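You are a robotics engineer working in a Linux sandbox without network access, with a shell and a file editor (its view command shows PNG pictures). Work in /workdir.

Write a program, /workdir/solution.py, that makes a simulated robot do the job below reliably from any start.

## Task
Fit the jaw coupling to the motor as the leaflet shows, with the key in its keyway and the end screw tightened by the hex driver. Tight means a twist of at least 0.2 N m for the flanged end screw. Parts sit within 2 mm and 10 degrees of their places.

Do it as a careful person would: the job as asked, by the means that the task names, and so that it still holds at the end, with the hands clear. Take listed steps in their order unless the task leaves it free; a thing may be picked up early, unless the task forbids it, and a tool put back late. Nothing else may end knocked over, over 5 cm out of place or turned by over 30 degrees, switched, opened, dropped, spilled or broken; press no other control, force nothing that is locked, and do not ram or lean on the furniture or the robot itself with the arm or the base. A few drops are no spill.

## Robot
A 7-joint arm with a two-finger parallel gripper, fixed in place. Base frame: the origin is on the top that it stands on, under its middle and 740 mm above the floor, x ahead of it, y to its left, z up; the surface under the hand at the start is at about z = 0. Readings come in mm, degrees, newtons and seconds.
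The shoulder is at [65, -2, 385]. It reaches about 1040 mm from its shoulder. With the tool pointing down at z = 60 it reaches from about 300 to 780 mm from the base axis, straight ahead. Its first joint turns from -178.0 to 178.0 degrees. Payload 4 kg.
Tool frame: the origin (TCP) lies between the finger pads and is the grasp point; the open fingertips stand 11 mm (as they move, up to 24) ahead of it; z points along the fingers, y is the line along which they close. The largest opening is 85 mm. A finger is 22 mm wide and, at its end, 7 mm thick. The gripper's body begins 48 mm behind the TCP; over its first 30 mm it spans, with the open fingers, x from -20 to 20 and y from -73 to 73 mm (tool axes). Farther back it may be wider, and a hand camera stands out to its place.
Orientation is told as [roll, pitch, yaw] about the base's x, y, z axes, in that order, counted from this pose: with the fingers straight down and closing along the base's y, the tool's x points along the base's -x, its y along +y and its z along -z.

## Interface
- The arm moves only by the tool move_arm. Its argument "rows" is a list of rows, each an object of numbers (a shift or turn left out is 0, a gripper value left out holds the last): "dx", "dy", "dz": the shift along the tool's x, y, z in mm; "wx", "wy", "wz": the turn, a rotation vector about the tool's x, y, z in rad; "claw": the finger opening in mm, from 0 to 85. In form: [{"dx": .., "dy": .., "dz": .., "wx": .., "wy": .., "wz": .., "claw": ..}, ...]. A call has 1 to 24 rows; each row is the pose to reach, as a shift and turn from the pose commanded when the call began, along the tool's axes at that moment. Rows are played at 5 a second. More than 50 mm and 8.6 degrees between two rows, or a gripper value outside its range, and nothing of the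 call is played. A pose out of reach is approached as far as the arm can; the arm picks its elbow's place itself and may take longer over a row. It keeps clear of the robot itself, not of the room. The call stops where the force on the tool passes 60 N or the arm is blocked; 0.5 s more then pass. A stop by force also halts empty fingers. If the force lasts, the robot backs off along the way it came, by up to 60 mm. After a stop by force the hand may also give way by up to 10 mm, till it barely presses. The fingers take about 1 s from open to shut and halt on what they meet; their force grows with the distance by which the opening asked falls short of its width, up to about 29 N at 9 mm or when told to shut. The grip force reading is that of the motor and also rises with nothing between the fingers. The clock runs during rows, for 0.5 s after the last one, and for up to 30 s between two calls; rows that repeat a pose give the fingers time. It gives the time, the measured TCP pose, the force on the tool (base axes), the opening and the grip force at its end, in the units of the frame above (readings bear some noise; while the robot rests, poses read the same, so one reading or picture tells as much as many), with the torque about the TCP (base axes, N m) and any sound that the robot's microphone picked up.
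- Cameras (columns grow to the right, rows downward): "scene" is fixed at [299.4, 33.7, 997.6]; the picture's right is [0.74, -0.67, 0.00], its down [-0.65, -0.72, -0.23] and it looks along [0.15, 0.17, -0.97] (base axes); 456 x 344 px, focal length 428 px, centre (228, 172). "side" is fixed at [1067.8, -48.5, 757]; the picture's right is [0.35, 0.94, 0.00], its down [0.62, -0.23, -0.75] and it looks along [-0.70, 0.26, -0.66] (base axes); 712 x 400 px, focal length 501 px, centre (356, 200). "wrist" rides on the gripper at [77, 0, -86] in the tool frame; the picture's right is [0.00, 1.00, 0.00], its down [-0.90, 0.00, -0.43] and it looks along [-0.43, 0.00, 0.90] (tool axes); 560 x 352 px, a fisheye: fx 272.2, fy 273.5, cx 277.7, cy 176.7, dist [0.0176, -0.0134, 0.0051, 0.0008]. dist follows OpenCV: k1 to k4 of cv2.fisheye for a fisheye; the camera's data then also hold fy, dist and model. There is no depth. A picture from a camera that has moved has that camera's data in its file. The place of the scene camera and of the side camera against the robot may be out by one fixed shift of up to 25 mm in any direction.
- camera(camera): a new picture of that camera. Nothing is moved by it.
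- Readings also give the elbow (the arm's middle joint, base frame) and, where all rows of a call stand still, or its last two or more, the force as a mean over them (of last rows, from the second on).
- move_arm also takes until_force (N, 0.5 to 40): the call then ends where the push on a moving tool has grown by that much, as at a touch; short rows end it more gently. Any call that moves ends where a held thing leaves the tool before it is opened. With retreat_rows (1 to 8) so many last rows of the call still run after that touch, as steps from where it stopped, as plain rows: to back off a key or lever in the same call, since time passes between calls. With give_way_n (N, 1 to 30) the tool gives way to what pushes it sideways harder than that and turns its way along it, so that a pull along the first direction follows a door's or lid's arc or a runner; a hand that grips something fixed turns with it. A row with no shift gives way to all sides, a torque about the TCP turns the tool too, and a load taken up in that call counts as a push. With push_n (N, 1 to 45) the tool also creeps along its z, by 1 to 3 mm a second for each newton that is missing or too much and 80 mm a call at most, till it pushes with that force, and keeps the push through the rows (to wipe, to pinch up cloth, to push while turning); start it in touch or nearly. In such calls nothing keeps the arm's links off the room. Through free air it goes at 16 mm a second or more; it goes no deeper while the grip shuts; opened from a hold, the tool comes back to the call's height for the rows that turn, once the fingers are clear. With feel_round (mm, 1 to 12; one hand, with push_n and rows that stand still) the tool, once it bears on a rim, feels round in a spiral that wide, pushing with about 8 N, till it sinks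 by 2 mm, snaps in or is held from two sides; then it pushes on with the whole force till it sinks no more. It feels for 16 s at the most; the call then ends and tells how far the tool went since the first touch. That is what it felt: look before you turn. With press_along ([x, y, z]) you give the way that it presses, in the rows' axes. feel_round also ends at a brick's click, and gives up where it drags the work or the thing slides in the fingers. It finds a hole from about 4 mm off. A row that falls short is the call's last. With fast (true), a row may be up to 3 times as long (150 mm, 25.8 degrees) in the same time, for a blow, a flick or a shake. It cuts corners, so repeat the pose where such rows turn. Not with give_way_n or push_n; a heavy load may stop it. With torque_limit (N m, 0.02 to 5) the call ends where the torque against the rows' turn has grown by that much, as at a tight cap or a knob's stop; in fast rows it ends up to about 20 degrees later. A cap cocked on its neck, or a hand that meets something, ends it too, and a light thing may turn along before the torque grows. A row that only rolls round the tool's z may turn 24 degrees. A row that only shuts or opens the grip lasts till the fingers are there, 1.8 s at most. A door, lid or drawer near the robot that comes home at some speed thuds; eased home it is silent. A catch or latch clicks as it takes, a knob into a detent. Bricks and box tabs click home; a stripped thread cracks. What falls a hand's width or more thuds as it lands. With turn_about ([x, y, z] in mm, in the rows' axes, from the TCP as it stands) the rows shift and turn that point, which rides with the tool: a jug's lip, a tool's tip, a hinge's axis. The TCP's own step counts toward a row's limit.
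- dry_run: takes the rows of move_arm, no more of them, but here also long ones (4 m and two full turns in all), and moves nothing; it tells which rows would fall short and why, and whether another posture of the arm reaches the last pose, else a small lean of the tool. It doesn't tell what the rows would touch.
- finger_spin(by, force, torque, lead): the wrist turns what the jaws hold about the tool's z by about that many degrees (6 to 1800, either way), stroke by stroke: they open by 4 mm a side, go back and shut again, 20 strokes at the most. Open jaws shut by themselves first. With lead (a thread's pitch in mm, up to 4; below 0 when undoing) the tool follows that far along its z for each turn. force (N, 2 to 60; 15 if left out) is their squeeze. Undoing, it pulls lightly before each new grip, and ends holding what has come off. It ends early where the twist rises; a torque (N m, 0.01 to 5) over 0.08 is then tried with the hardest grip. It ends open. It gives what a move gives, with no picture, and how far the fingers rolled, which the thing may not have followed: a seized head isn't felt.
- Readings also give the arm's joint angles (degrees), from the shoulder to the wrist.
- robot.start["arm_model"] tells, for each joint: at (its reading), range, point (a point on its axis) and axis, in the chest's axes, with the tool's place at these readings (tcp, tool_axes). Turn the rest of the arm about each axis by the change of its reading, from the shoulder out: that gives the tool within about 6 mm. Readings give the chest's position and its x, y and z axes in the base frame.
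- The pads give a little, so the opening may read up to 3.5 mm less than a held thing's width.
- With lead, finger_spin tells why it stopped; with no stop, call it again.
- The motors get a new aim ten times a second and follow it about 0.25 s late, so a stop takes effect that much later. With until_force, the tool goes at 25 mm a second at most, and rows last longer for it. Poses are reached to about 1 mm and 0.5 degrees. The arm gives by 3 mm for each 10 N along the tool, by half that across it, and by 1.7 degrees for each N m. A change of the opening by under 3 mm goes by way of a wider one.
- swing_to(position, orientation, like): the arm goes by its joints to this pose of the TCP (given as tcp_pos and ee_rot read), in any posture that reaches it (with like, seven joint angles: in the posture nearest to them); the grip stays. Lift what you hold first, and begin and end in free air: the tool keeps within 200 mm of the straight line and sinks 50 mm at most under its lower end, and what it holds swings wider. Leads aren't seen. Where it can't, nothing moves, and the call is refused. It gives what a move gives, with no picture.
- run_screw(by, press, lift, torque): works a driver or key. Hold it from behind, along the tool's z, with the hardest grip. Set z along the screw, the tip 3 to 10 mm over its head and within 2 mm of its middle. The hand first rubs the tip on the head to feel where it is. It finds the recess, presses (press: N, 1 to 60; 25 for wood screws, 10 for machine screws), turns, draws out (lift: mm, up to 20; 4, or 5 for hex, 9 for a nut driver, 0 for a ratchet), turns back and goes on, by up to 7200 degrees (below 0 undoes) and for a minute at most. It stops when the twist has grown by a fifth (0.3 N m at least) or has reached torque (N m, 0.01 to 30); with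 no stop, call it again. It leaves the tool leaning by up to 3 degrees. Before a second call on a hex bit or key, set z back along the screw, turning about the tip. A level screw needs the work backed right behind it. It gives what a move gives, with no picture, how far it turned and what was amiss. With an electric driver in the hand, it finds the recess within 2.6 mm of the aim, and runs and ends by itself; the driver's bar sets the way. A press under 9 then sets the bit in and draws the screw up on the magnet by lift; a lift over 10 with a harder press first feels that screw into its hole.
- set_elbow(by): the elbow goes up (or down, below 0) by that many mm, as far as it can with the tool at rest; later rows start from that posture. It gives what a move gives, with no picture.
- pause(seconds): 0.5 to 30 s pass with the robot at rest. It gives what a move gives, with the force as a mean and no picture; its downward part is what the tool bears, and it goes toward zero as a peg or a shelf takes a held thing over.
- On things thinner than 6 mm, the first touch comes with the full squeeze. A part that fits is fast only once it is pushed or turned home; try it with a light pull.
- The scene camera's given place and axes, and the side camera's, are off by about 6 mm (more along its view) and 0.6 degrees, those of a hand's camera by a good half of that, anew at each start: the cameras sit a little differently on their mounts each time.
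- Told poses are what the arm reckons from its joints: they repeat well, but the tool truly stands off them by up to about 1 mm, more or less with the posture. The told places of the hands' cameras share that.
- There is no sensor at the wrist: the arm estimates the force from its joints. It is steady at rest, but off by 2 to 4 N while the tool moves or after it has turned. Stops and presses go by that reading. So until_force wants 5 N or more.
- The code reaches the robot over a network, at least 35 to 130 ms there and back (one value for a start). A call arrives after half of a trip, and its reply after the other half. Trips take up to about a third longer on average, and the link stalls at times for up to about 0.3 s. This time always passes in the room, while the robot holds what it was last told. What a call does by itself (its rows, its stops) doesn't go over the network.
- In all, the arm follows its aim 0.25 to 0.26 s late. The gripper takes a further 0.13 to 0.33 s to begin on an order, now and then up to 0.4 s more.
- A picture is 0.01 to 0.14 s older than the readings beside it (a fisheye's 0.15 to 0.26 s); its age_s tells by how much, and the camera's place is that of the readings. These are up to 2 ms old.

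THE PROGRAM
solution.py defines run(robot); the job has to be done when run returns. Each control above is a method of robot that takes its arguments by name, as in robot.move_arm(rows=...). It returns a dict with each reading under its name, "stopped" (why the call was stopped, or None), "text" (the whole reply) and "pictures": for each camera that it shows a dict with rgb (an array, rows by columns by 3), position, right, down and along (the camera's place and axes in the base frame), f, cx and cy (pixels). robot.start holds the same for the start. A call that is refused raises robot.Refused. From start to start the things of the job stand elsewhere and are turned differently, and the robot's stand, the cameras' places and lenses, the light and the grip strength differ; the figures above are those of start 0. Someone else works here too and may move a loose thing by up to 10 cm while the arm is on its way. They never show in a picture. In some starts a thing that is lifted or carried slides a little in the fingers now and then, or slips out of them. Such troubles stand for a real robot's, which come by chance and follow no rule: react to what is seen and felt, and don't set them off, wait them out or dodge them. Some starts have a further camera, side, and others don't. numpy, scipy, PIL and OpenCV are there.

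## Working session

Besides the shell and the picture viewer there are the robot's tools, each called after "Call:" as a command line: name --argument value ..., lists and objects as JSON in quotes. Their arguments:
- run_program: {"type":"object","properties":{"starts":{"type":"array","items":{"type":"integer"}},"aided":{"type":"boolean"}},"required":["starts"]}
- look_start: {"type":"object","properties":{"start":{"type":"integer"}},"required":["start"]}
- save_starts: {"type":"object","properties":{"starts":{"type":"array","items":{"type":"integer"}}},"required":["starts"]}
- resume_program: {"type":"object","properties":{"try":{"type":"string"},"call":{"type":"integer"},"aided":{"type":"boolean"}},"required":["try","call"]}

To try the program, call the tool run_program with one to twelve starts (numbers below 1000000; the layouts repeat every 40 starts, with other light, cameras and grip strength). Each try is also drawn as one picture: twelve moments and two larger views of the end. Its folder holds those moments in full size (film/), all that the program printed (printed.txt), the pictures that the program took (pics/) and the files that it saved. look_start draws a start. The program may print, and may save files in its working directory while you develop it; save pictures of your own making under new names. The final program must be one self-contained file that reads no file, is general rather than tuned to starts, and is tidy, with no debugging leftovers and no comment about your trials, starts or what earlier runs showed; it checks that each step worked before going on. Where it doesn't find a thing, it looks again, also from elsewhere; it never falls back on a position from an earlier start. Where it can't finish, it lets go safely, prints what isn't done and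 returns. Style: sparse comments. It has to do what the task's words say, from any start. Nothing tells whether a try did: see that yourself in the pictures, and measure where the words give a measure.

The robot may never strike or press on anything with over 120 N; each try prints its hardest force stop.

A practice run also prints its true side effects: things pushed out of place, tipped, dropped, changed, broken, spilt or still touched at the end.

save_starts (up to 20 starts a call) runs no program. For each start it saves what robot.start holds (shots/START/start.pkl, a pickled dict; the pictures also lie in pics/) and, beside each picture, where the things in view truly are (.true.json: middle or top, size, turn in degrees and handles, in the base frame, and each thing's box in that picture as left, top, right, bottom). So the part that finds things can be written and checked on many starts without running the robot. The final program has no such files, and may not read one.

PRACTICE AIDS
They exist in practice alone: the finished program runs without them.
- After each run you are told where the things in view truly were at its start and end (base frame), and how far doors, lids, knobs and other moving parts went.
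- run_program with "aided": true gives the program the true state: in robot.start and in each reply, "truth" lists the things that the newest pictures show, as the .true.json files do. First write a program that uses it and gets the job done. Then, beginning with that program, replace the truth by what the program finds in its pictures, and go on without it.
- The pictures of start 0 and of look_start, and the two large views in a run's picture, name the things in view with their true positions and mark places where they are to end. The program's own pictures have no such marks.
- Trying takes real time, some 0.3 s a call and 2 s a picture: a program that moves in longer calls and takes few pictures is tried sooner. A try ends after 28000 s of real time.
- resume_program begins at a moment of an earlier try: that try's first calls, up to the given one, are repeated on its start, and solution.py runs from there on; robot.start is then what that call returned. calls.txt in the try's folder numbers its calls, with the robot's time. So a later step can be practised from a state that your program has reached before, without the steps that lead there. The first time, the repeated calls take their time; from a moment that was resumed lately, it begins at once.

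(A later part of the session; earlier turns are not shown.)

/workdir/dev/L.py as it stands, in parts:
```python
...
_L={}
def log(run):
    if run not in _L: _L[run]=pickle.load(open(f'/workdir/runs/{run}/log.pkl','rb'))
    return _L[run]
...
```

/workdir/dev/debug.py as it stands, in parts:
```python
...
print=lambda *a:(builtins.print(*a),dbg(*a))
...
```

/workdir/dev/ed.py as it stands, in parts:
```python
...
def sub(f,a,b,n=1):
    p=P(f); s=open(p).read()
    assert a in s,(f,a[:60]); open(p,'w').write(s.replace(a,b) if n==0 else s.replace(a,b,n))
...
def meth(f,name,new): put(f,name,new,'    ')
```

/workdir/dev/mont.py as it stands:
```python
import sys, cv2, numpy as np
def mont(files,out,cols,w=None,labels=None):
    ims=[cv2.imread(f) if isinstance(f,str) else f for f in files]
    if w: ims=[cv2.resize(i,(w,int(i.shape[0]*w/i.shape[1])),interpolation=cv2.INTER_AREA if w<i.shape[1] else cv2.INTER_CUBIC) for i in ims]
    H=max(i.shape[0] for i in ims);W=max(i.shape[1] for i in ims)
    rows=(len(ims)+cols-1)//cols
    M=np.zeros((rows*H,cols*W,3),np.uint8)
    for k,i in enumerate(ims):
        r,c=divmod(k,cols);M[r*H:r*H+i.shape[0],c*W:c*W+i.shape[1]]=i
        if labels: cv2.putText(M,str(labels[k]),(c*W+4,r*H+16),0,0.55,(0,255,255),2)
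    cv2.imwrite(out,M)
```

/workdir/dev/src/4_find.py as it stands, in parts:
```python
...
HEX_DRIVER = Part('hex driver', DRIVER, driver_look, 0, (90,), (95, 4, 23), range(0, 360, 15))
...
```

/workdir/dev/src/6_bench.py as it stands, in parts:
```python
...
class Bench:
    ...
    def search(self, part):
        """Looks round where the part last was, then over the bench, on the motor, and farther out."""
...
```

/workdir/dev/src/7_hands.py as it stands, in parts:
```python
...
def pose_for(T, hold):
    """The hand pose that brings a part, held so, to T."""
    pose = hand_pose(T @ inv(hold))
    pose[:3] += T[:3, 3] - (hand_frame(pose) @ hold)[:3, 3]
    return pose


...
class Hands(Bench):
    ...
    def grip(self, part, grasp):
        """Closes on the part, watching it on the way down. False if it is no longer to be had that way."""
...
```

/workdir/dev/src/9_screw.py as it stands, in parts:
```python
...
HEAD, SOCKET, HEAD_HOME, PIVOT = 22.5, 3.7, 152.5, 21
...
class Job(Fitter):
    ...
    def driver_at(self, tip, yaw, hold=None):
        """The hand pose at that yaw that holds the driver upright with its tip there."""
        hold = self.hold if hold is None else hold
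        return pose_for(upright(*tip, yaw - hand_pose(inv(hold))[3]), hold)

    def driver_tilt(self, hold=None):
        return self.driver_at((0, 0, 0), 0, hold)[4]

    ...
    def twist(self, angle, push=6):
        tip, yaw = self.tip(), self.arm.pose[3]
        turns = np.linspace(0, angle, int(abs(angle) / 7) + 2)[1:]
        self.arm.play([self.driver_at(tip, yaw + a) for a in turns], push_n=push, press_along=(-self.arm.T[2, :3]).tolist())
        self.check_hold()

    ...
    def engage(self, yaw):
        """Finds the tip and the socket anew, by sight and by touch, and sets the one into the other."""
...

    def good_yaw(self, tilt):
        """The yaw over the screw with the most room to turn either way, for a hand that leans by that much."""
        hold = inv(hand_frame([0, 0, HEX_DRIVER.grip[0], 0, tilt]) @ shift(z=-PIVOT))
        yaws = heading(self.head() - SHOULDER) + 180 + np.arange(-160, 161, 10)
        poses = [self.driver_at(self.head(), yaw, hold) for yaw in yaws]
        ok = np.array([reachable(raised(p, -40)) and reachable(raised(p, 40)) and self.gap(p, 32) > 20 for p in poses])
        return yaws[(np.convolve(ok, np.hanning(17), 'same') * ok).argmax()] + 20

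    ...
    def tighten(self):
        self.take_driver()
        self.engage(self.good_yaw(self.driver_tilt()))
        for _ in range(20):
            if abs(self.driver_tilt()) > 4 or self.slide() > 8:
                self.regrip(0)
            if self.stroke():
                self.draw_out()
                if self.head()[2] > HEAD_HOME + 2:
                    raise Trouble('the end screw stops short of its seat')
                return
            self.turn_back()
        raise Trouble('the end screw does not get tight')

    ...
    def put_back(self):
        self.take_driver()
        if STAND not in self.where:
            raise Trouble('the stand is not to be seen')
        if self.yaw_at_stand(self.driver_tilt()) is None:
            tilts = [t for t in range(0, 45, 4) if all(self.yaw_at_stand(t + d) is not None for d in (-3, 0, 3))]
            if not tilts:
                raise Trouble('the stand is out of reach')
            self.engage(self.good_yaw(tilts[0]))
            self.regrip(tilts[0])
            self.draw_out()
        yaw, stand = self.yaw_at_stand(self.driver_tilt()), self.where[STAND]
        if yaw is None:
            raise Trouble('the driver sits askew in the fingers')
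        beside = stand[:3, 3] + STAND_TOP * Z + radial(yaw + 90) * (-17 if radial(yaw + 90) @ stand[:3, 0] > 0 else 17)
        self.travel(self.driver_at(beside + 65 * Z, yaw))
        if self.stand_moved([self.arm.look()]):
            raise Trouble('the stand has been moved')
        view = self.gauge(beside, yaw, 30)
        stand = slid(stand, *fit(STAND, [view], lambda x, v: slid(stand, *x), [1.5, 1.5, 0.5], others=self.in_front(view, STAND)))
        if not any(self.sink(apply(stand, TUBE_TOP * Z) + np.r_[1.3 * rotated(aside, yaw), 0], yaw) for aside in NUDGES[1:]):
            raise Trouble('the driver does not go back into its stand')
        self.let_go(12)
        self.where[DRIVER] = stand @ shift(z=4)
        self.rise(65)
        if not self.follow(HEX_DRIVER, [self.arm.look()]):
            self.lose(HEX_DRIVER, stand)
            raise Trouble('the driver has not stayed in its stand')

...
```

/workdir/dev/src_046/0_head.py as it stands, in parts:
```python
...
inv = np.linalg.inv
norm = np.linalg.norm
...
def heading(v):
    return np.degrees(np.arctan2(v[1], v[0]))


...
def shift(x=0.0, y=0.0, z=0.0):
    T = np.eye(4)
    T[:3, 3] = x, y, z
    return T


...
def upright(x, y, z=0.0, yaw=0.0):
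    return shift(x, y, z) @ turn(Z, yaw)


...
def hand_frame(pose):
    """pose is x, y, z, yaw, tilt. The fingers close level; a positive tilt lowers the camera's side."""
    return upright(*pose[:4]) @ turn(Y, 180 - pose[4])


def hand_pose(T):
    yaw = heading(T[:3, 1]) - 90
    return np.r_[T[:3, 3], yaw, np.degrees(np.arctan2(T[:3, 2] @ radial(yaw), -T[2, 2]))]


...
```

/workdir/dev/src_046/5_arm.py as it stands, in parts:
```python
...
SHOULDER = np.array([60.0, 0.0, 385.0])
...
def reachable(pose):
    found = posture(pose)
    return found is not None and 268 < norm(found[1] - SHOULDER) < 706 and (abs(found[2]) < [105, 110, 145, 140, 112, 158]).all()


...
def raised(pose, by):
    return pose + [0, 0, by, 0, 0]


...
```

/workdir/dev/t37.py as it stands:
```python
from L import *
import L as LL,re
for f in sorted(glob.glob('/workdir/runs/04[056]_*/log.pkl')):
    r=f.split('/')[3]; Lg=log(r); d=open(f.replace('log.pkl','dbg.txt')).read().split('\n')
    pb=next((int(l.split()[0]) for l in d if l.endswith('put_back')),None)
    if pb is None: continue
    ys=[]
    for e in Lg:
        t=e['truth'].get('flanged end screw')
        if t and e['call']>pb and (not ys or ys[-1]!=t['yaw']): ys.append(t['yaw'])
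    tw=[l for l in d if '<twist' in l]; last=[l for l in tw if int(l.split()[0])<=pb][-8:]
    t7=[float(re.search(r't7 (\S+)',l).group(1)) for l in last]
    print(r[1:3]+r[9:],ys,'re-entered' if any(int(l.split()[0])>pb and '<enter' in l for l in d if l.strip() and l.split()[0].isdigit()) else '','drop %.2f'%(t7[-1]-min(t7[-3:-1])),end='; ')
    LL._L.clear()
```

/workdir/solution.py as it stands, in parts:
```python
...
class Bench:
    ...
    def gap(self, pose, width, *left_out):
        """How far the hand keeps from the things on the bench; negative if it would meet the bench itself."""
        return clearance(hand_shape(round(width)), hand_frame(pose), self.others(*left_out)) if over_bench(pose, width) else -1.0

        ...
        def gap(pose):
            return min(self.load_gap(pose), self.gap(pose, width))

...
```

```bash
cd /workdir/dev; cat src/7_hands.py src/8_job.py
```

```text
# ---------------------------------------------------------------- picking up and putting down

def pose_for(T, hold):
    """The hand pose that brings a part, held so, to T."""
    pose = hand_pose(T @ inv(hold))
    pose[:3] += T[:3, 3] - (hand_frame(pose) @ hold)[:3, 3]
    return pose


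def awkward(pose):
    return 0.012 * abs(to_polar(pose)[3]) + 0.05 * abs(pose[4])


def pinch_of(hold, ahead=12):
    """The point of a held part's axis that lies that far ahead of the TCP, between the pads, in the part's own frame."""
    return Z * apply(inv(hold), ahead * Z)[2]


def bite(points, tip):
    """How far points, given in the tool frame, lie inside the outline of pads that end at tip."""
    return np.minimum(11 - abs(points[:, 0]), tip - points[:, 2])


def pinches(shape, T, most_slant):
    """All the ways in which the pads would meet the shape at T about face to face: hand pose, width and firmness."""
    size = np.ptp(shape.points, axis=0).max()
    depths = [depth for depth in (3.4, 4.4, 5.5, 7.5, 11, 15, 19, 25) if depth < 0.65 * size]
    for yaw, tilt in product(range(0, 360, 10), (0, -15, 15, -30, 30, -45, 45, -60)):
        axes = hand_frame([*apply(T, shape.middle), yaw, tilt])
        local = apply(inv(axes) @ T, shape.points)
        for aside, depth in product(size * np.linspace(-0.7, 0.7, 9), depths):
            inside = local[abs(local[:, 0] - aside) < 11] - aside * X
            if not len(inside):
                continue
            tip = inside[:, 2].min() + depth
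            inside = inside[inside[:, 2] < tip]
            y, deep = inside[:, 1], bite(inside, tip)
            left, right = (side & (deep > 1.8) for side in (y > y.max() - 0.2, y < y.min() + 0.2))
            if left.any() and right.any() and 4 < np.ptp(y) < 70:
                slant = cdist(inside[left, ::2], inside[right, ::2]).min() / np.ptp(y)
                if slant < most_slant:
                    pose = np.r_[apply(axes, [aside, (y.max() + y.min()) / 2, tip - fingertip(np.ptp(y))]), yaw, tilt]
                    lever = norm(inside[left | right, ::2].mean(0) + [aside, 0])
                    yield pose, np.ptp(y), min(deep[left].max(), deep[right].max(), 5) - 10 * slant - lever / 7


def squared(part, hold):
    """The hold as it becomes when the flat pads have closed on the part."""
    across, pinch = hold[1, :3], apply(hold, pinch_of(hold, 18))
    flat = part is SHAFT_KEY or abs(across[2]) > 0.85
    face = hold[:3, :3] @ (across * (abs(across) == abs(across).max() if flat else [1, 1, 0]))
    if face[1] < 0.85:
        return hold
    return shift(*pinch * [1, 0, 1]) @ turn(np.cross(face / norm(face), Y), np.degrees(1)) @ shift(*-pinch) @ hold


def tipped(part, T):
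    return tilt_of(right_way_up(part, T))


def rests(part, hold, width):
    """The poses in which a part, held so, can be left on the bench by leaning the hand."""
    stable = part.fallen + (0,) * (part is not HEX_DRIVER)
    plumb = -np.degrees(np.arctan2(hold[0, 2], -hold[2, 2]))
    tilts = {round(wrap(plumb + side * goal)) for goal in (0, *part.fallen, 180) for side in (1, -1)}
    for tilt in (0,) if abs(hold[1, 2]) > 0.9 else tilts:
        rest = grounded(part.shape, hand_frame([0, 0, 0, 0, tilt]) @ hold)
        if abs(tilt) < 59 and min(abs(tipped(part, rest) - goal) for goal in stable) < 4 and over_bench(pose_for(rest, hold), width + 12):
            yield rest


@dataclass
class Grasp:
    hold: np.ndarray  # the part's pose in the tool frame
    width: float
    opening: float
    merit: float


class Hands(Bench):
    taken = None   # the hold as last known for sure
    caution = 0.0  # more room for the hand after it has met something
    missed = ()    # the hand's poses in the grasps that have just failed

    def grasp_at(self, part, T, pose, width, merit, rooms):
        """The grasp with the hand at that pose, opened by as much as there is room for; None if there is none."""
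        if reachable(pose) and reachable(raised(pose, 60)):
            merit -= awkward(pose) + 6 * sum(turned(hand_frame(pose), old) < 15 for old in self.missed)
            for room, least in rooms:
                gap = self.gap(pose, width + room, part.shape)
                if gap > least + self.caution and self.gap(pose, width, part.shape) > 0.2:
                    return Grasp(inv(hand_frame(pose)) @ T, width, width + room, merit + min(gap, 12) / 2 + room / 3)
        return None

    def grasps(self, part, T, grip, tilts):
        """The usual grasps of the part at T that the arm reaches and that touch nothing else."""
        height, depth, width = grip
        over_flange = grip == END_SCREW.grip
        floor = T[2, 3] + 18 if over_flange else apply(T, part.shape.points)[:, 2].min() + 0.9
        rooms = (23 if over_flange else 16, 7), (7, 1.5)
        yaws = heading(T[:3, 2]) + np.array([0, 180]) if 20 < tilt_of(T) < 160 else heading(T[:3, 0]) + 90 + np.array(part.faces)
        for yaw, tilt in product(yaws, tilts):
            pose = np.r_[apply(T, height * Z) - (fingertip(width) - depth) * hand_frame([0, 0, 0, yaw, tilt])[:3, 2], yaw, tilt]
            pose[2] += max(0, floor - apply(hand_frame(pose), hand_shape(width).points)[:, 2].min())
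            points = apply(inv(hand_frame(pose)) @ T, part.shape.points)
            points, level = points[abs(points[:, 1]) > width / 2 - 1.5], radial(yaw) @ hand_frame(pose)[:3, :3]
            overlaps = [bite(points + off * level, fingertip(width)).max(initial=0) for off in (0, -2.5, 2.5)]
            firmness = min(overlaps[0], 5) + min(*overlaps, 3.5)
            if overlaps[0] > 2.2 and (grasp := self.grasp_at(part, T, pose, width, firmness, rooms)):
                yield grasp

    def any_grasps(self, part, T):
        """The usual grasps by which a part at T can be moved, whether or not they serve to fit it."""
        fallen = tilt_of(T) > 20
        tilts = (0, -15, 15, -30, 30, -45, 45, -55, 55) if fallen else (0, -8, 8, -14, 14, -22, 22, -32, 32)
        grips = [part.grip]
        if part is SHAFT_KEY:
            grips = [(along, *part.grip[1:]) for along in ((12, 10, 14, 8, 16, 5, 19) if fallen else (18, 21))]
        elif part is END_SCREW:
            grips = [FLANGE_GRIP] if fallen else [FLANGE_GRIP, part.grip]
        return [grasp for grip in grips for grasp in self.grasps(part, T, grip, tilts)]

    def odd_grasp(self, part, T, most_slant):
        """The best grasp of any kind, for a part that offers none of the usual ones; None if there is none."""
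        grasps = (self.grasp_at(part, T, *pinch, ((7, 1.5), (4, 0.3))) for pinch in pinches(part.shape, T, most_slant))
        for grasp in sorted(filter(None, grasps), key=lambda grasp: -grasp.merit)[:60]:
            pose, hand = pose_for(T, grasp.hold), hand_shape(round(grasp.opening))
            way_down = (clearance(hand, hand_frame(raised(pose, up)), self.others()) for up in (0, 3, 7, 12, 20))
            if min(way_down) > 0.3 and self.can_reach(pose, grasp.opening):
                return grasp
        return None

    def can_reach(self, pose, width):
        path = self.route(in_reach(raised(pose, 60)), width)
        return path is not None and self.arm.can_follow(path + [pose])

    def follow(self, part, views):
        """Corrects the part's pose from the views; False if the newest shows that it has been moved."""
        old, others = self.where[part.shape], self.others(part.shape)
        if part is self.astray or tilt_of(old) > 20:
            T = self.where[part.shape] = refine(part, views, scan(part.shape, views, old, 2, 1, others=others)[1], others)
            return agreement(part.shape, views[-1:], T[None], others)[0] > 0.25
        spot = apply(old, part.shape.middle)
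        for some, half in ((views[-1:], 130), (views, 50))[:len(views)]:
            seen = locate(part, some, spot, half, others, tilt_of(old))
            if seen is None or norm(apply(seen, part.shape.middle) - spot) > 8:
                return False
        jaws_hidden = part is PUMP_HUB and self.arm.pose[4] < -5
        self.where[part.shape] = like(part, seen, old, 0 if jaws_hidden else part.period)
        return angle_between(self.where[part.shape][:3, 2], old[:3, 2]) < 25

    def grip(self, part, grasp):
        """Closes on the part, watching it on the way down. False if it is no longer to be had that way."""
        def goal(height):
            return raised(pose_for(self.where[part.shape], grasp.hold), height)

        views, others = [], self.others(part.shape)
        for height in (120, 60):
            self.travel(goal(height), grasp.opening)
            views.append(self.arm.look())
            if not self.follow(part, views):
                self.lose(part, self.where[part.shape])
                return False
            if not reachable(goal(0)) or self.gap(goal(0), grasp.opening, part.shape) < 0:
                return False
        self.move(goal(55), 0.7)
        touched = self.feel(goal(0), 12, step=5)
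        views.append(self.arm.look())
        T = self.where[part.shape] = refine(part, views, self.where[part.shape], others)
        before, now = (agreement(part.shape, [v], T[None], others)[0] for v in views[1:])
        if not touched and now > 0.5 * before:
            self.move(goal(0), 0.3)
            if self.close_on(part, grasp.width):
                return True
            self.arm.claw(grasp.opening)
        self.caution += 3 * touched * (part is not self.astray)
        self.missed += (self.arm.T,)
        self.lose(part, T)
        self.rise(60)
        return False

    def close_on(self, part, width):
        self.arm.claw(0)
        if abs(self.arm.width - width) > 2.5:
            return False
        self.held, self.held_width, self.caution, self.astray, self.missed = part, self.arm.width, 0.0, None, ()
        self.hold = self.taken = squared(part, inv(self.arm.T) @ self.where.pop(part.shape))
        return True

    def inspect_hold(self):
        """Looks how the part sits in the fingers now, and whether it has slid or turned; gives the picture."""
        view = self.arm.look()
        self.check_hold()
        part, others, taken = self.held, self.others(), view.hand @ self.taken
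        large = part in (MOTOR_HUB, PUMP_HUB, COUPLING_SPIDER)
        axes = upright(*apply(taken, pinch_of(self.taken)), self.arm.pose[3])

        def moved(x):
            return axes @ nudge(np.r_[x[:5], 0]) @ inv(axes) @ taken @ turn(Z, x[5])

        def value(x):
            return agreement(part.shape, [view], moved(x)[None], others)[0]

        def fitted(start, spread):
            return start + fit(part.shape, [view], lambda x, v: moved(start + x), spread, others=others)

        spread = [0.6, 0.3, 0.4, 0.01, 0.7, 2 if large else 0.01]
        x = fitted(np.zeros(6), spread)
        if part is SHAFT_KEY and abs(self.arm.pose[4]) < 20:
            start = max((np.r_[off, np.zeros(5)] for off in np.arange(-7, 7.1, 0.5)), key=value)
            if value(start) > value(x) + 0.25:
                x = fitted(start, spread)
                self.taken = inv(view.hand) @ moved(x)
        elif large:
            grid = np.array([(a, 0, 0, 0, b, 0) for a, b in product((0, -0.8, 0.8, -1.6, 1.6), (0, -2, 2, -4, 4, -7, 7, -10, 10))], float)
            poses, drops = np.array([moved(g) for g in grid]), np.arange(0, 24, 0.5)
            values = np.array([agreement(part.shape, [view], shift(z=-d) @ poses, others) for d in drops])
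            drop, best = np.unravel_index((values - 0.004 * norm(grid * [3, 0, 0, 0, 1, 0], axis=1)).argmax(), values.shape)
            spins = np.arange(-60, 60, 2) if part is PUMP_HUB else np.arange(-20, 21, 2)
            for start in (x, grid[best] - [0, 0, drops[drop], 0, 0, 0]):
                other = fitted(max((np.r_[start[:5], spin] for spin in spins), key=value), [0.7, 0.4, 0.8, 0.01, 1.5, 2])
                if value(other) > value(x) + 0.06:
                    x, self.taken = other, inv(view.hand) @ moved(other)
        self.hold = inv(view.hand) @ moved(x)
        return view

    def let_go(self, ease):
        part, self.held = self.held, None
        self.where[part.shape] = self.arm.T @ self.hold
        self.arm.claw(min(self.arm.width + ease, 85))
        self.arm.rest()

    def free_spots(self, near, *left_out):
        """Spots of bare bench within easy reach, some way apart, the nearest first."""
        spots = []
        for xy in sorted((xy for xy in self.bare if 320 < norm(xy - SHOULDER[:2]) < 650), key=lambda xy: norm(xy - near[:2])):
            if all(norm(xy - spot) > 55 for spot in spots) and clearance(ELBOW_ROOM, upright(*xy), self.others(*left_out)) > 5:
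                spots.append(xy)
                if len(spots) == 16:
                    break
        return spots

    def placings(self, part, rest, hold, width, spots):
        """Where on those spots the hand can put down a part that it holds so and that is to rest so; the best first."""
        goals = [(i, upright(*xy, 0, yaw) @ rest) for i, xy in enumerate(spots) for yaw in range(0, 360, 30)]
        for _, goal in sorted(goals, key=lambda g: 0.15 * g[0] + awkward(pose_for(g[1], hold))):
            pose = pose_for(goal, hold)
            room = min(self.gap(pose, width + 12, part.shape), clearance(part.shape, goal, self.others(part.shape)))
            if reachable(pose) and reachable(raised(pose, 30)) and room > 10:
                yield goal

    def set_aside(self, part, usable):
        """Moves a part that is out of reach, hemmed in or fallen to where usable(T) holds, or a step toward that."""
        T = self.where[part.shape]
        spots, judged = self.free_spots(T[:3, 3], part.shape), {}

        def helps(goal):
            goal = right_way_up(part, goal)
            key = tuple((goal[:3, 2:] * [4, 0.1]).round().flat)
            if key not in judged:
                next_tilts = (tipped(part, rest) for g in self.any_grasps(part, goal) for rest in rests(part, g.hold, g.width))
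                judged[key] = usable(goal) or any(tilt < tilt_of(goal) - 20 for tilt in next_tilts)
            return judged[key]

        def rating(grasp, rest):
            tilt = tipped(part, rest)
            return grasp.merit - 0.1 * abs(pinch_of(grasp.hold)[2] - part.shape.middle[2]) + 20 * (tilt < 8) - tilt / 9

        ways = [(g, rest) for g in self.any_grasps(part, T) for rest in rests(part, squared(part, g.hold), g.width)]
        for grasp, rest in sorted(ways, key=lambda way: -rating(*way))[:30]:
            goal = next(filter(helps, islice(self.placings(part, rest, squared(part, grasp.hold), grasp.width, spots), 70)), None)
            if goal is not None and self.can_reach(pose_for(T, grasp.hold), grasp.opening):
                if self.grip(part, grasp) and self.comes_free():
                    self.put_down(goal)
                return
        grasp = self.odd_grasp(part, T, 0.35) or self.odd_grasp(part, T, 1.0)
        if grasp is None:
            self.lose(part, T)
            raise Trouble(f'the {part.name} lies where the hand cannot take it')
        if self.grip(part, grasp) and self.comes_free():
            self.lay_down()

    def comes_free(self):
        """Lifts what the hand has taken, gently at first; lets it go again if it holds fast."""
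        part, T = self.held, self.arm.T @ self.hold
        stuck = self.feel(raised(self.arm.pose, 10), 20, step=2.5)
        if stuck:
            self.let_go(6)
            self.lose(part, T)
        self.rise(25)
        return not stuck

    def put_down(self, T):
        part = self.held
        self.travel(raised(pose_for(T, self.hold), 35))
        self.inspect_hold()
        self.feel(raised(pose_for(T, self.hold), 6), 6, step=3)
        for _ in range(3):
            self.feel(raised(pose_for(T, self.hold), -2.5), 6, step=0.7)
            if (self.arm.T @ self.hold)[2, 3] < T[2, 3] + 1.5:
                break
        self.let_go(12)
        self.where[part.shape] = right_way_up(part, T)
        self.rise(60)
        if abs(self.arm.pose[4]) > 30:
            self.travel(np.r_[raised(self.arm.pose, 90)[:4], 0])

    def lay_down(self):
        """Puts what the hand holds on a free spot of the bench."""
        if not self.held:
            return
        self.rise(30)
        part, hold, width = self.held, self.hold, self.held_width
        spots = self.free_spots(self.arm.pose)
        stable = sorted(rests(part, hold, width), key=lambda rest: tipped(part, rest) + abs(pose_for(rest, hold)[4]) / 9)
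        tilts = (-50, 50) if part is HEX_DRIVER else (self.arm.pose[4], 0)
        for rest in stable + [grounded(part.shape, hand_frame([0, 0, 0, 0, tilt]) @ hold) for tilt in tilts]:
            for goal in islice(self.placings(part, rest, hold, width, spots), 8):
                if self.can_reach(pose_for(goal, hold), width):
                    return self.put_down(goal)
        raise Trouble(f'there is no place to put the {part.name} down')

    def fetch(self, part, merit, tilts=(0,)):
        """Ends with the part in the hand, by the grasp that merit(hold) rates best; it gives None for a useless one."""
        def useful(T):
            return ((g.merit + m, g) for g in self.grasps(part, T, part.grip, tilts) if (m := merit(g.hold)) is not None)

        for _ in range(9):
            if part.shape not in self.where:
                self.search(part)
            T = self.where[part.shape]
            best = [] if part is self.astray else [g for _, g in sorted(useful(T), key=lambda rated: -rated[0])[:12]]
            grasp = next((g for g in best if self.can_reach(pose_for(T, g.hold), g.opening)), None)
            if grasp is None:
                self.set_aside(part, lambda goal: any(useful(goal)))
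            elif self.grip(part, grasp):
                return
        raise Trouble(f'the {part.name} could not be picked up')


# ---------------------------------------------------------------- fitting the parts

NUDGES = [(0, 0), (0, 0), (0.7, 0), (-0.7, 0), (0, 0.7), (0, -0.7), (1.4, 0), (-1.4, 0), (0.8, 1.2), (-0.8, -1.2)]


class Fitter(Hands):
    fitted = frozenset()

    def motor_in(self, view):
        """The motor's pose as this view has it, which takes up the arm's own error in this posture."""
        T = self.where[MOTOR]
        return slid(T, *fit(MOTOR, [view], lambda x, v: slid(T, *x), [1.5, 1.5, 0.4, 1], others=self.in_front(view, MOTOR)))

    def best_seat(self, part, hold):
        """The merit and the turn of the best way to seat a part that is held so."""
        best = (None, None)
        spins = np.arange(0, 360, part.period) if part.period else np.arange(0, 360, 30) - hand_pose(inv(hold))[3]
        for spin in spins if tilt_of(hold) > 160 else ():
            pose = pose_for(self.where[MOTOR] @ upright(0, part.seat[0], part.release, spin), hold)
            if reachable(pose) and reachable(raised(pose, 60)):
                merit = 2 * min(self.gap(pose, part.grip[2] + part.ease, part.shape), 1.5) - awkward(pose)
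                if best[0] is None or merit > best[0]:
                    best = merit, spin
        return best

    def insert(self, part):
        spin, motor = self.best_seat(part, self.hold)[1], self.where[MOTOR]
        if spin is None:
            self.lay_down()
            raise Trouble(f'the {part.name} sits askew in the fingers')

        def at(z, aside=(0, 0)):
            pose = pose_for(motor @ upright(0, part.seat[0], z, spin), self.hold)
            return pose + np.r_[rotated(aside, pose[3]), 0, 0, 0]

        self.travel(at(part.entry + 30))
        motor = self.motor_in(self.inspect_hold())
        for aside in NUDGES:
            self.move(at(part.entry + 4), 0.4)
            motor = self.motor_in(self.inspect_hold())
            self.move(at(part.entry + 2, aside), 0.2)
            for _ in range(2):
                self.feel(at(part.release - 3 * (part.release == part.seat[1]), aside), 7, step=1.2)
                foot = (self.arm.T @ self.hold)[2, 3] - motor[2, 3]
                if foot < part.release + 2:
                    self.let_go(part.ease)
                    self.rise(45)
                    return
                if foot > part.entry - 2:
                    break
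            self.rise(part.entry + 4 - min(foot, part.entry))
        self.lay_down()
        if part is SHAFT_KEY:
            self.check_hub()
        raise Trouble(f'the {part.name} does not go into its place')

    def check_hub(self):
        """A key that misses its keyway may turn the hub, which then has to be fitted anew."""
        askew = self.offset_of(MOTOR_HUB, [v for v in self.round_motor() if v])[1]
        if abs(askew) > 2.5:
            self.where[HUB], self.astray = self.where[HUB] @ turn(Z, askew), MOTOR_HUB
            self.fitted -= {MOTOR_HUB}

    def offset_of(self, part, views):
        """How far above its seat the views have the part, how far it is turned, and how well that fits."""
        motors, others = {v: self.motor_in(v) for v in views}, self.others(part.shape)

        def place(x, v):
            return motors[v] @ upright(0, part.seat[0], part.seat[1] + x[0], x[1])

        def value(x):
            return np.mean([agreement(part.shape, [v], place(x, v)[None], others)[0] for v in views])

        turns = (0, -6, 6, -12, 12, -18, 18, -24, 24) if part is MOTOR_HUB else (0,)
        rough = np.array(max(product(np.arange(-2, 20.0), turns), key=value))
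        x = rough + fit(part.shape, views, lambda x, v: place(rough + x, v), [1, 3 if part is MOTOR_HUB else 0.01], (2, 1.5, 1.2), others)
        return x[0], x[1], value(x)

    def keyway_filled(self, view):
        """Empty, the keyway is dark; the end of the key, level with the shaft's, is as bright as that."""
        motor = self.motor_in(view)
        spots = at_height(square(1.2) + [0, SHAFT_KEY.seat[0]], SHAFT_TOP), at_height(polygon(6.3, 4, 45) * [1, 0.8], SHAFT_TOP)
        key, shaft = (np.median(View.sample(view.planes, view.project(apply(motor, points)))[:, 0]) for points in spots)
        return 0.72 < key / shaft < 1.4

    def is_home(self, part):
        """Looks from all sides whether the part sits in its place, and notes it there if so."""
        around = self.round_motor()
        views = [v for v in around if v]
        above, askew, match = self.offset_of(part, views)
        there = np.mean([self.keyway_filled(v) for v in views]) > 0.6 if part is SHAFT_KEY else match > 0.42
        if not there or above > part.play or abs(askew) > 2.5:
            return False
        self.where[part.shape], self.astray = self.where[MOTOR] @ upright(0, *part.seat), None
        self.before = around, dict(self.where)
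        self.fitted |= {part}
        return True

    def mount(self, part):
        if part is SHAFT_KEY and MOTOR_HUB not in self.fitted:
            self.mount(MOTOR_HUB)
        if not self.held:
            if part.shape not in self.where:
                self.search(part)
            if part is self.astray and self.is_home(part):
                return
            self.fetch(part, lambda hold: self.best_seat(part, hold)[0])
        self.rise(40)
        self.inspect_hold()
        self.insert(part)
        if not self.is_home(part):
            self.lose(part, self.where[part.shape])
            raise Trouble(f'the {part.name} is not in its place')
```

```bash
cd /workdir/runs; grep -h "<twist" 04[056]_*/dbg.txt | grep -o "<twist ([^)]*)" | sort | uniq -c; for r in 046_start823 045_start41 045_start82 045_start331; do echo == $r; awk '/put_back/{f=1} f' $r/dbg.txt | grep -E "twist|enter|regrip|feel" | cut -c1-140 | sed -n 4,16p; done
```

```text
     70 <twist (-10,)
      1 <twist (-14, 1)
    340 <twist (-22, 5)
   1631 <twist (-40,)
    149 <twist (10, 4)
    308 <twist (14, 3)
      2 <twist (7, 1)
== 046_start823
 517   751        <feel True left [ 0.16 -0.06 17.53] foot 153.7 F [ 0.3 -0.9 -0.3]
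 523   758        <feel True left [-0.27  0.67  4.99] foot 152.2 F [ 0.2  1.2 -1. ]
 524   759        <twist (-22, 5) tip [499.15 141.09 152.19] rel -92 w 23.2 t7 -0.01 F [-0.3  1.7  2.8]
 525   760        <twist (-22, 5) tip [499.42 140.66 149.89] rel -114 w 23.2 t7 -0.04 F [0.5 3.6 1.3]
 526   761        <twist (10, 4) tip [499.49 140.23 149.89] rel -104 w 23.2 t7 0.32 F [-0.9  3.4  4.3]
 526   761      <enter True head [499.59 140.38 153.7 ] tip [499.49 140.23 149.89]
 526   761      regrip 12
 532   768    <regrip tilt 11.3 hold [ 16.75   0.95 116.44] err[1.2 0.6 0.9] yaw0 tilt 0/1
 533   769    <feel True left [-0.3  0.1 -8.6] foot 150.0 F [ 0.3 -0.4 -0.1]
 534   770    <twist (7, 1) tip [499.04 140.3  150.21] rel -97 w 23.2 t7 0.33 F [0.2 1.1 2.6]
 535   772    <feel True left [ 0.1   0.   -8.43] foot 150.2 F [-1.5 -0.4 -2.2]
 536   773    <twist (-14, 1) tip [499.26 140.56 150.05] rel -110 w 23.6 t7 0.16 F [-2.4  0.4  1.1]
 537   774    <feel False left [-0.2   0.1  -1.09] foot 157.5 F [ 1.1  0.  -1.9]
== 045_start41
 602   831        <feel True left [ 0.24 -0.17 15.52] foot 153.6 F [ 0.6 -0.2  2.2]
 608   837        <feel True left [ 0.02 -0.48  6.1 ] foot 153.2 F [-0.6 -0.5 -0.6]
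 609   838        <twist (-22, 5) tip [465.94 169.83 150.12] rel -92 w 24.0 t7 -0.05 F [-1.3 -0.1  1.2]
 610   839        <twist (10, 4) tip [466.   169.64 150.01] rel -83 w 24.0 t7 0.05 F [-2.8 -0.7  5.2]
 610   839      <enter True head [466.32 169.76 153.62] tip [466.   169.64 150.01]
 610   839      regrip 20
 616   846    <regrip tilt 18.1 hold [ 30.79   1.52 108.41] err[1.3 0.7 0.8] yaw0 tilt 1/1
 617   847    <feel False left [-0.6  0.3 -2.2] foot 156.3 F [ 0.2 -0.4 -1.3]
 627   863      <feel True left [ 0.42  0.38 16.17] foot 13.1 F [0.8 0.  1.9]
 629   866      <feel True left [ 0.02  0.48 15.97] foot 13.0 F [ 0.5 -0.4  1. ]
 642   879    <feel True left [ 0.17 -0.38  3.14] foot 4.2 F [1.7 0.6 0.3]
 656   895      <feel False left [ 0.35  0.24 -0.2 ] foot  F [-1.  -0.2  2.2]
 678   916      <feel False left [-0.14  0.   -0.1 ] foot 151.4 F [-0.8  0.1  1.4]
== 045_start82
 491   685        <feel True left [-0.39 -0.51 17.45] foot 153.4 F [ 0.3  0.2 -0.2]
 497   692        <feel False left [-0.23 -0.22  3.1 ] foot 150.0 F [-1.2 -0.2  5. ]
 497   692      <enter True head [ 499.06 -260.34  153.39] tip [ 498.71 -260.12  150.  ]
 497   692      regrip 12
 503   698    <regrip tilt 10.1 hold [ 15.38   1.72 109.35] err[1.4 0.7 1.1] yaw0 tilt 1/2
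 504   699    <feel False left [ 0.   1.5 -2.4] foot 156.4 F [-1.2  0.6 -0.3]
 513   713      <feel True left [ 0.52 -0.38 16.38] foot 13.4 F [0.2 0.1 1.4]
 515   716      <feel True left [ 0.52 -0.68 16.38] foot 13.4 F [-0.1 -0.1  0.5]
 525   727    <feel True left [0.07 0.09 3.1 ] foot 4.1 F [-0.4 -1.8 -0.5]
 542   745      <feel False left [-0.69  0.13 -0.09] foot  F [ 0.  -0.3 -1.3]
 566   767      <feel False left [ 0.28 -0.01  0.26] foot 151.8 F [-1.2 -1.1 -0.2]
 771   973        <feel False left [-0.1   0.3   0.36] foot  F [ 0.2  0.3 -0.7]
 779   981      <feel False left [-0.4  0.4 -0.8] foot 9.1 F [ 0.2 -0.7 -5.3]
== 045_start331
 535   779        <feel True left [ 0.22  0.19 15.24] foot 153.5 F [ 0.  -0.2  1.3]
 541   786        <feel True left [0.02 0.04 6.49] foot 153.5 F [-0.3 -0.1  0.5]
 542   787        <twist (-22, 5) tip [550.2  210.5  152.22] rel -111 w 24.0 t7 0.06 F [0.3 1.4 4.7]
 543   788        <twist (-22, 5) tip [550.4  210.48 149.69] rel -134 w 24.0 t7 0.07 F [ 3.   1.  -0.9]
 544   790        <twist (10, 4) tip [550.21 210.46 149.69] rel -125 w 24.0 t7 0.49 F [0.6 1.4 4.9]
 544   790      <enter True head [550.29 209.94 153.5 ] tip [550.21 210.46 149.69]
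 544   790      regrip 32
 550   797    <regrip tilt 29.3 hold [ 45.36   0.31 101.54] err[2.7 0.8 0.6] yaw0 tilt 0/1
 551   798    <feel False left [ 0.2  0.1 -2.2] foot 156.2 F [ 0.5  0.5 -0.7]
 560   814      <feel True left [ 0.34 -0.06 16.01] foot 13.1 F [0.3 0.6 0.5]
 562   818      <feel True left [ 1.04  0.04 15.91] foot 12.9 F [-0.2 -0.1  0.6]
 573   831    <feel False left [0.46 0.41 2.92] foot 3.9 F [-0.5  0.3  4.6]
 589   853      <feel False left [-0.56 -0.18  0.29] foot  F [-0.9  0.8  0.8]
```

```bash
cd /workdir/dev; python3 t37.py 2>&1 | fold -w 200; grep -E "twist|yaw" ../runs/047*/dbg.txt | cut -c1-130 | head -50
```

```text
4015 [169.0] re-entered drop 0.31; 4030 [-115.0] re-entered drop 0.51; 4033 [126.0] re-entered drop 0.67; 4039 [141.0]  drop 0.39; 45123 [-19.0]  drop 0.39; 45164 [21.0] re-entered drop 0.59; 45207 [1
3.0]  drop 0.78; 45249 [-140.0]  drop 0.70; 45290 [-102.0] re-entered drop 0.42; 45331 [39.0] re-entered drop 0.47; 45372 [140.0]  drop 0.60; 4541 [24.0] re-entered drop 0.52; 45416 [-121.0]  drop 0.3
4; 45460 [92.0] re-entered drop 0.40; 4548 [-153.0]  drop 0.43; 4582 [80.0] re-entered drop 0.31; 46522 [63.0, 62.0] re-entered drop 0.37; 46541 [24.0]  drop 0.69; 46565 [-178.0] re-entered drop 0.37;
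 46614 [-34.0]  drop 0.37; 46657 [105.0] re-entered drop 0.39; 46698 [57.0] re-entered drop 0.27; 46739 [60.0] re-entered drop 0.58; 46782 [-132.0]  drop 0.56; 46823 [157.0, 161.0] re-entered drop 0.5
8; 46864 [-18.0] re-entered drop 0.50; 46905 [-135.0]  drop 0.60; 46948 [154.0]  drop 0.59;    3   724  <twist (4, 4) tip [501.8  137.17 148.  ] rel -77 w 24.0 t7 -0.73 F [-2.2  0.2  5.5]
   6   726  <twist (4, 4) tip [501.9  137.48 147.53] rel -73 w 24.0 t7 -0.68 F [-3.  -2.3  3.3]
   9   728  <twist (3, 4) tip [501.26 138.84 147.83] rel -70 w 24.0 t7 -0.66 F [-3.1 -0.3  3.1]
  12   730  <twist (3, 4) tip [501.41 139.13 147.8 ] rel -68 w 24.0 t7 -0.71 F [-3.3  1.1  2.8]
  15   732  <twist (3, 4) tip [501.47 139.04 147.82] rel -64 w 24.0 t7 -0.67 F [-4.3  1.1  3.4]
  18   734  <twist (3, 4) tip [501.58 139.14 147.82] rel -61 w 24.0 t7 -0.71 F [-2.5  0.1  3.1]
  21   736  <twist (3, 4) tip [501.94 138.75 147.71] rel -59 w 24.0 t7 -0.44 F [-2.4  1.1  5.2]
  24   739  <twist (3, 4) tip [501.24 138.9  147.7 ] rel -56 w 23.6 t7 -0.39 F [-3.  -1.1  3.5]
  27   741  <twist (3, 4) tip [501.52 139.01 147.74] rel -52 w 23.6 t7 -0.53 F [-2.9 -0.8  3.8]
  30   743  <twist (3, 4) tip [501.47 139.11 147.74] rel -50 w 23.2 t7 -0.45 F [-1.3  1.5  2.9]
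  33   745  <twist (4, 4) tip [501.93 139.52 147.59] rel -46 w 23.2 t7 -0.39 F [-1.2  1.6  3. ]
  36   747  <twist (4, 4) tip [502.46 138.78 147.72] rel -42 w 23.2 t7 -0.28 F [-1.   0.1  2.3]
  39   749  <twist (4, 4) tip [502.63 138.93 147.64] rel -38 w 23.6 t7 -0.26 F [0.3 0.5 2.5]
  42   751  <twist (4, 4) tip [502.79 139.1  147.63] rel -34 w 23.6 t7 -0.26 F [1.8 2.2 4. ]
  45   753  <twist (-4, 4) tip [502.37 139.03 147.5 ] rel -37 w 23.6 t7 -0.74 F [-2.3 -0.7  5.2]
  48   755  <twist (-4, 4) tip [502.19 139.06 147.72] rel -41 w 23.6 t7 -0.71 F [-1.4  0.3  3.6]
  51   757  <twist (-4, 4) tip [501.73 139.02 147.71] rel -45 w 23.6 t7 -0.69 F [-1.6  0.8  2.4]
  54   759  <twist (-4, 4) tip [501.63 138.66 147.52] rel -49 w 23.6 t7 -0.62 F [-3.1  2.4  6.2]
  57   762  <twist (-4, 4) tip [501.55 138.47 147.64] rel -53 w 23.6 t7 -0.69 F [-2.2  1.   4.9]
  60   764  <twist (-4, 4) tip [500.93 139.04 147.58] rel -57 w 23.6 t7 -1.01 F [-1.2  0.2  3.2]
  63   766  <twist (-4, 4) tip [501.33 139.38 147.53] rel -61 w 23.2 t7 -1.05 F [-0.6  0.5  2.7]
  66   768  <twist (-4, 4) tip [501.43 139.08 147.52] rel -64 w 23.2 t7 -1.25 F [-0.6 -0.8  2.8]
  69   770  <twist (-4, 4) tip [501.16 139.22 147.52] rel -69 w 23.6 t7 -1.37 F [-1.4 -1.2  4.4]
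  72   772  <twist (-4, 4) tip [500.89 139.34 147.51] rel -73 w 23.6 t7 -1.23 F [-2.5 -1.3  1.4]
  75   774  <twist (-4, 4) tip [501.04 139.03 147.45] rel -77 w 24.0 t7 -1.24 F [-3.4 -0.9  4.8]
  78   776  <twist (-4, 4) tip [500.4  139.79 147.42] rel -81 w 24.0 t7 -1.12 F [-4.  -0.3  4. ]
  81   778  <twist (-4, 4) tip [500.49 140.14 147.31] rel -85 w 24.0 t7 -1.02 F [-4.5  2.2  3.7]
  84   780  <twist (-4, 4) tip [500.69 140.1  147.22] rel -89 w 23.6 t7 -0.90 F [-3.1  0.6  4.5]
  87   782  <twist (-4, 4) tip [500.36 139.49 147.22] rel -93 w 23.2 t7 -0.89 F [-3.7  0.   2.4]
  90   784  <twist (-4, 4) tip [500.34 138.68 147.23] rel -97 w 23.2 t7 -0.99 F [-6.3 -0.2  4.5]
  93   786  <twist (-4, 4) tip [500.4  139.08 147.22] rel -100 w 23.6 t7 -1.08 F [-3.5  2.1  1.2]
```

```bash
cd /workdir/dev; cat L.py | head -30; cat > t38.py <<'E'
from L import *
import L as LL,re
class R: pass
for f in sorted(glob.glob('/workdir/runs/04[056]_*/log.pkl')):
    r=f.split('/')[3]; d=open(f.replace('log.pkl','dbg.txt')).read()
    if 'put_back' not in d: continue
    m=re.search(r'regrip (\d+)',d[d.index('put_back'):])
    if not m: continue
    tilt=int(m.group(1)); Lg=log(r); e=Lg[-1]
    head=e['where']['MOTOR'][:3,3]+152*Z
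    hold=inv(hand_frame([0,0,HEX_DRIVER.grip[0],0,tilt])@shift(z=-PIVOT))
    rel=np.arange(-160,161,10); yaws=heading(head-SHOULDER)+180+rel
    ps=[pose_for(upright(*head,y-hand_pose(inv(hold))[3]),hold) for y in yaws]
    print(r[1:3]+r[9:].ljust(4),'%2d'%tilt,'%d'%norm((head-SHOULDER)[:2]),''.join('#' if reachable(raised(p,-40)) and reachable(raised(p,40)) else '+' if reachable(p) and reachable(raised(p,12)) else '.' for p in ps))
    LL._L.clear()
E
python3 t38.py
```

```text
import glob,pickle,time,sys
exec(''.join(open(f).read() for f in sorted(glob.glob('/workdir/dev/src/*.py'))))
from mont import mont
np.set_printoptions(precision=2,suppress=True,linewidth=170)
def load(run,tags=None,mount=np.zeros(6)):
    out=[]
    for tag,pic,T,w,truth in pickle.load(open(f'/workdir/runs/{run}/log.pkl','rb')):
        if tags and tag not in tags: continue
        v=View(pic,T,w,mount); v.tag=tag; v.rgb=pic['rgb']; v.truth={t['name']:t for t in truth or []}; out.append(v)
    return out
def zoom(v,centre,half,size=480,pts=None,gamma=1,col=(0,255,0)):
    k=size/2/half; m=v.project(centre)-half
    im=cv2.warpAffine(np.ascontiguousarray(v.rgb[...,::-1]),np.array([[k,0,-k*m[0]],[0,k,-k*m[1]]]),(size,size),flags=cv2.INTER_CUBIC)
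    if gamma!=1: im=(255*(im/255.)**gamma).astype(np.uint8)
    if pts is not None:
        for p in (v.project(pts)-m)*k: cv2.circle(im,(int(round(p[0]*16)),int(round(p[1]*16))),16,col,-1,cv2.LINE_AA,4)
    return im
M0=np.array([1.88,0.43,-3.8,-0.49,0.23,-0.3])
def xload(run,name,w=85):
    pic,(p,R)=pickle.load(open(f'/workdir/runs/{run}_start0/x_{name}.pkl','rb')); T=shift(*p); T[:3,:3]=R
    v=View(pic,T,w,M0); v.rgb=pic['rgb']; v.tag=name; return v
def over(v,shape,T,half,size=480,gamma=1,others=()):
    return zoom(v,apply(T,shape.points.mean(0)),half,size,apply(T,v.edges_of(shape,T,others)[:,:3]),gamma)
BY={p.name:p for p in (*PARTS,HEX_DRIVER)}
TRUE={'motor hub':('motor hub',19.5),'key':('shaft key',12),'end screw':('flanged end screw',11.25),'spider':('coupling spider',7.5),'pump hub':('pump hub',19.5),'hex driver':('hex driver',67)}
_L={}
def log(run):
    if run not in _L: _L[run]=pickle.load(open(f'/workdir/runs/{run}/log.pkl','rb'))
    return _L[run]
def V(run,i):
4015   20 441 #################################
4030   16 490 #################################
4033   12 506 #################################
45164  28 567 ############.........############
45290  24 418 #################################
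45331  32 533 ############+.......+############
4541   20 440 #################################
45460  28 447 #################################
4582   12 510 #################################
46522  12 511 #################################
46565  28 418 #################################
46657  20 427 #################################
46698  24 529 #################################
46739  24 501 #################################
46823  12 461 #################################
46864  12 418 #################################
```

```bash
cd /workdir/dev; python3 - <<'E'
from ed import *
meth('9_screw','good_yaw','''    def good_yaw(self, tilt, lead):
        """A yaw over the screw, that far before the one with the most room to turn either way for a hand that leans by tilt."""
        hold = inv(hand_frame([0, 0, HEX_DRIVER.grip[0], 0, tilt]) @ shift(z=-PIVOT))
        yaws = heading(self.head() - SHOULDER) + 180 + np.arange(-160, 161, 10)
        poses = [self.driver_at(self.head(), yaw, hold) for yaw in yaws]
        ok = np.array([reachable(raised(p, -40)) and reachable(raised(p, 40)) and self.gap(p, 32) > 20 for p in poses])
        return min(yaws[(np.convolve(ok, np.hanning(17), 'same') * ok).argmax()] + lead, yaws[-2])
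''')
sub('9_screw','self.engage(self.good_yaw(self.driver_tilt()))','self.engage(self.good_yaw(self.driver_tilt(), 20))')
sub('9_screw','''            self.engage(self.good_yaw(tilts[0]))
''','''            self.engage(self.good_yaw(tilts[0], 60))
            self.twist(-45)  # feeling for the socket may have eased the screw
            self.twist(14, 3)
''')
E
sed -n '/def good_yaw/,/def stroke/p;/def put_back/,/askew/p' src/9_screw.py; ./mk.sh; python3 -m py_compile ../solution.py && echo ok
```

```text
    def good_yaw(self, tilt, lead):
        """A yaw over the screw, that far before the one with the most room to turn either way for a hand that leans by tilt."""
        hold = inv(hand_frame([0, 0, HEX_DRIVER.grip[0], 0, tilt]) @ shift(z=-PIVOT))
        yaws = heading(self.head() - SHOULDER) + 180 + np.arange(-160, 161, 10)
        poses = [self.driver_at(self.head(), yaw, hold) for yaw in yaws]
        ok = np.array([reachable(raised(p, -40)) and reachable(raised(p, 40)) and self.gap(p, 32) > 20 for p in poses])
        return min(yaws[(np.convolve(ok, np.hanning(17), 'same') * ok).argmax()] + lead, yaws[-2])

    def stroke(self):
    def put_back(self):
        self.take_driver()
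        if STAND not in self.where:
            raise Trouble('the stand is not to be seen')
        if self.yaw_at_stand(self.driver_tilt()) is None:
            tilts = [t for t in range(0, 45, 4) if all(self.yaw_at_stand(t + d) is not None for d in (-3, 0, 3))]
            if not tilts:
                raise Trouble('the stand is out of reach')
            self.engage(self.good_yaw(tilts[0], 60))
            self.twist(-45)  # feeling for the socket may have eased the screw
            self.twist(14, 3)
            self.regrip(tilts[0])
            self.draw_out()
        yaw, stand = self.yaw_at_stand(self.driver_tilt()), self.where[STAND]
        if yaw is None:
            raise Trouble('the driver sits askew in the fingers')
2023 solution.py
ok
```

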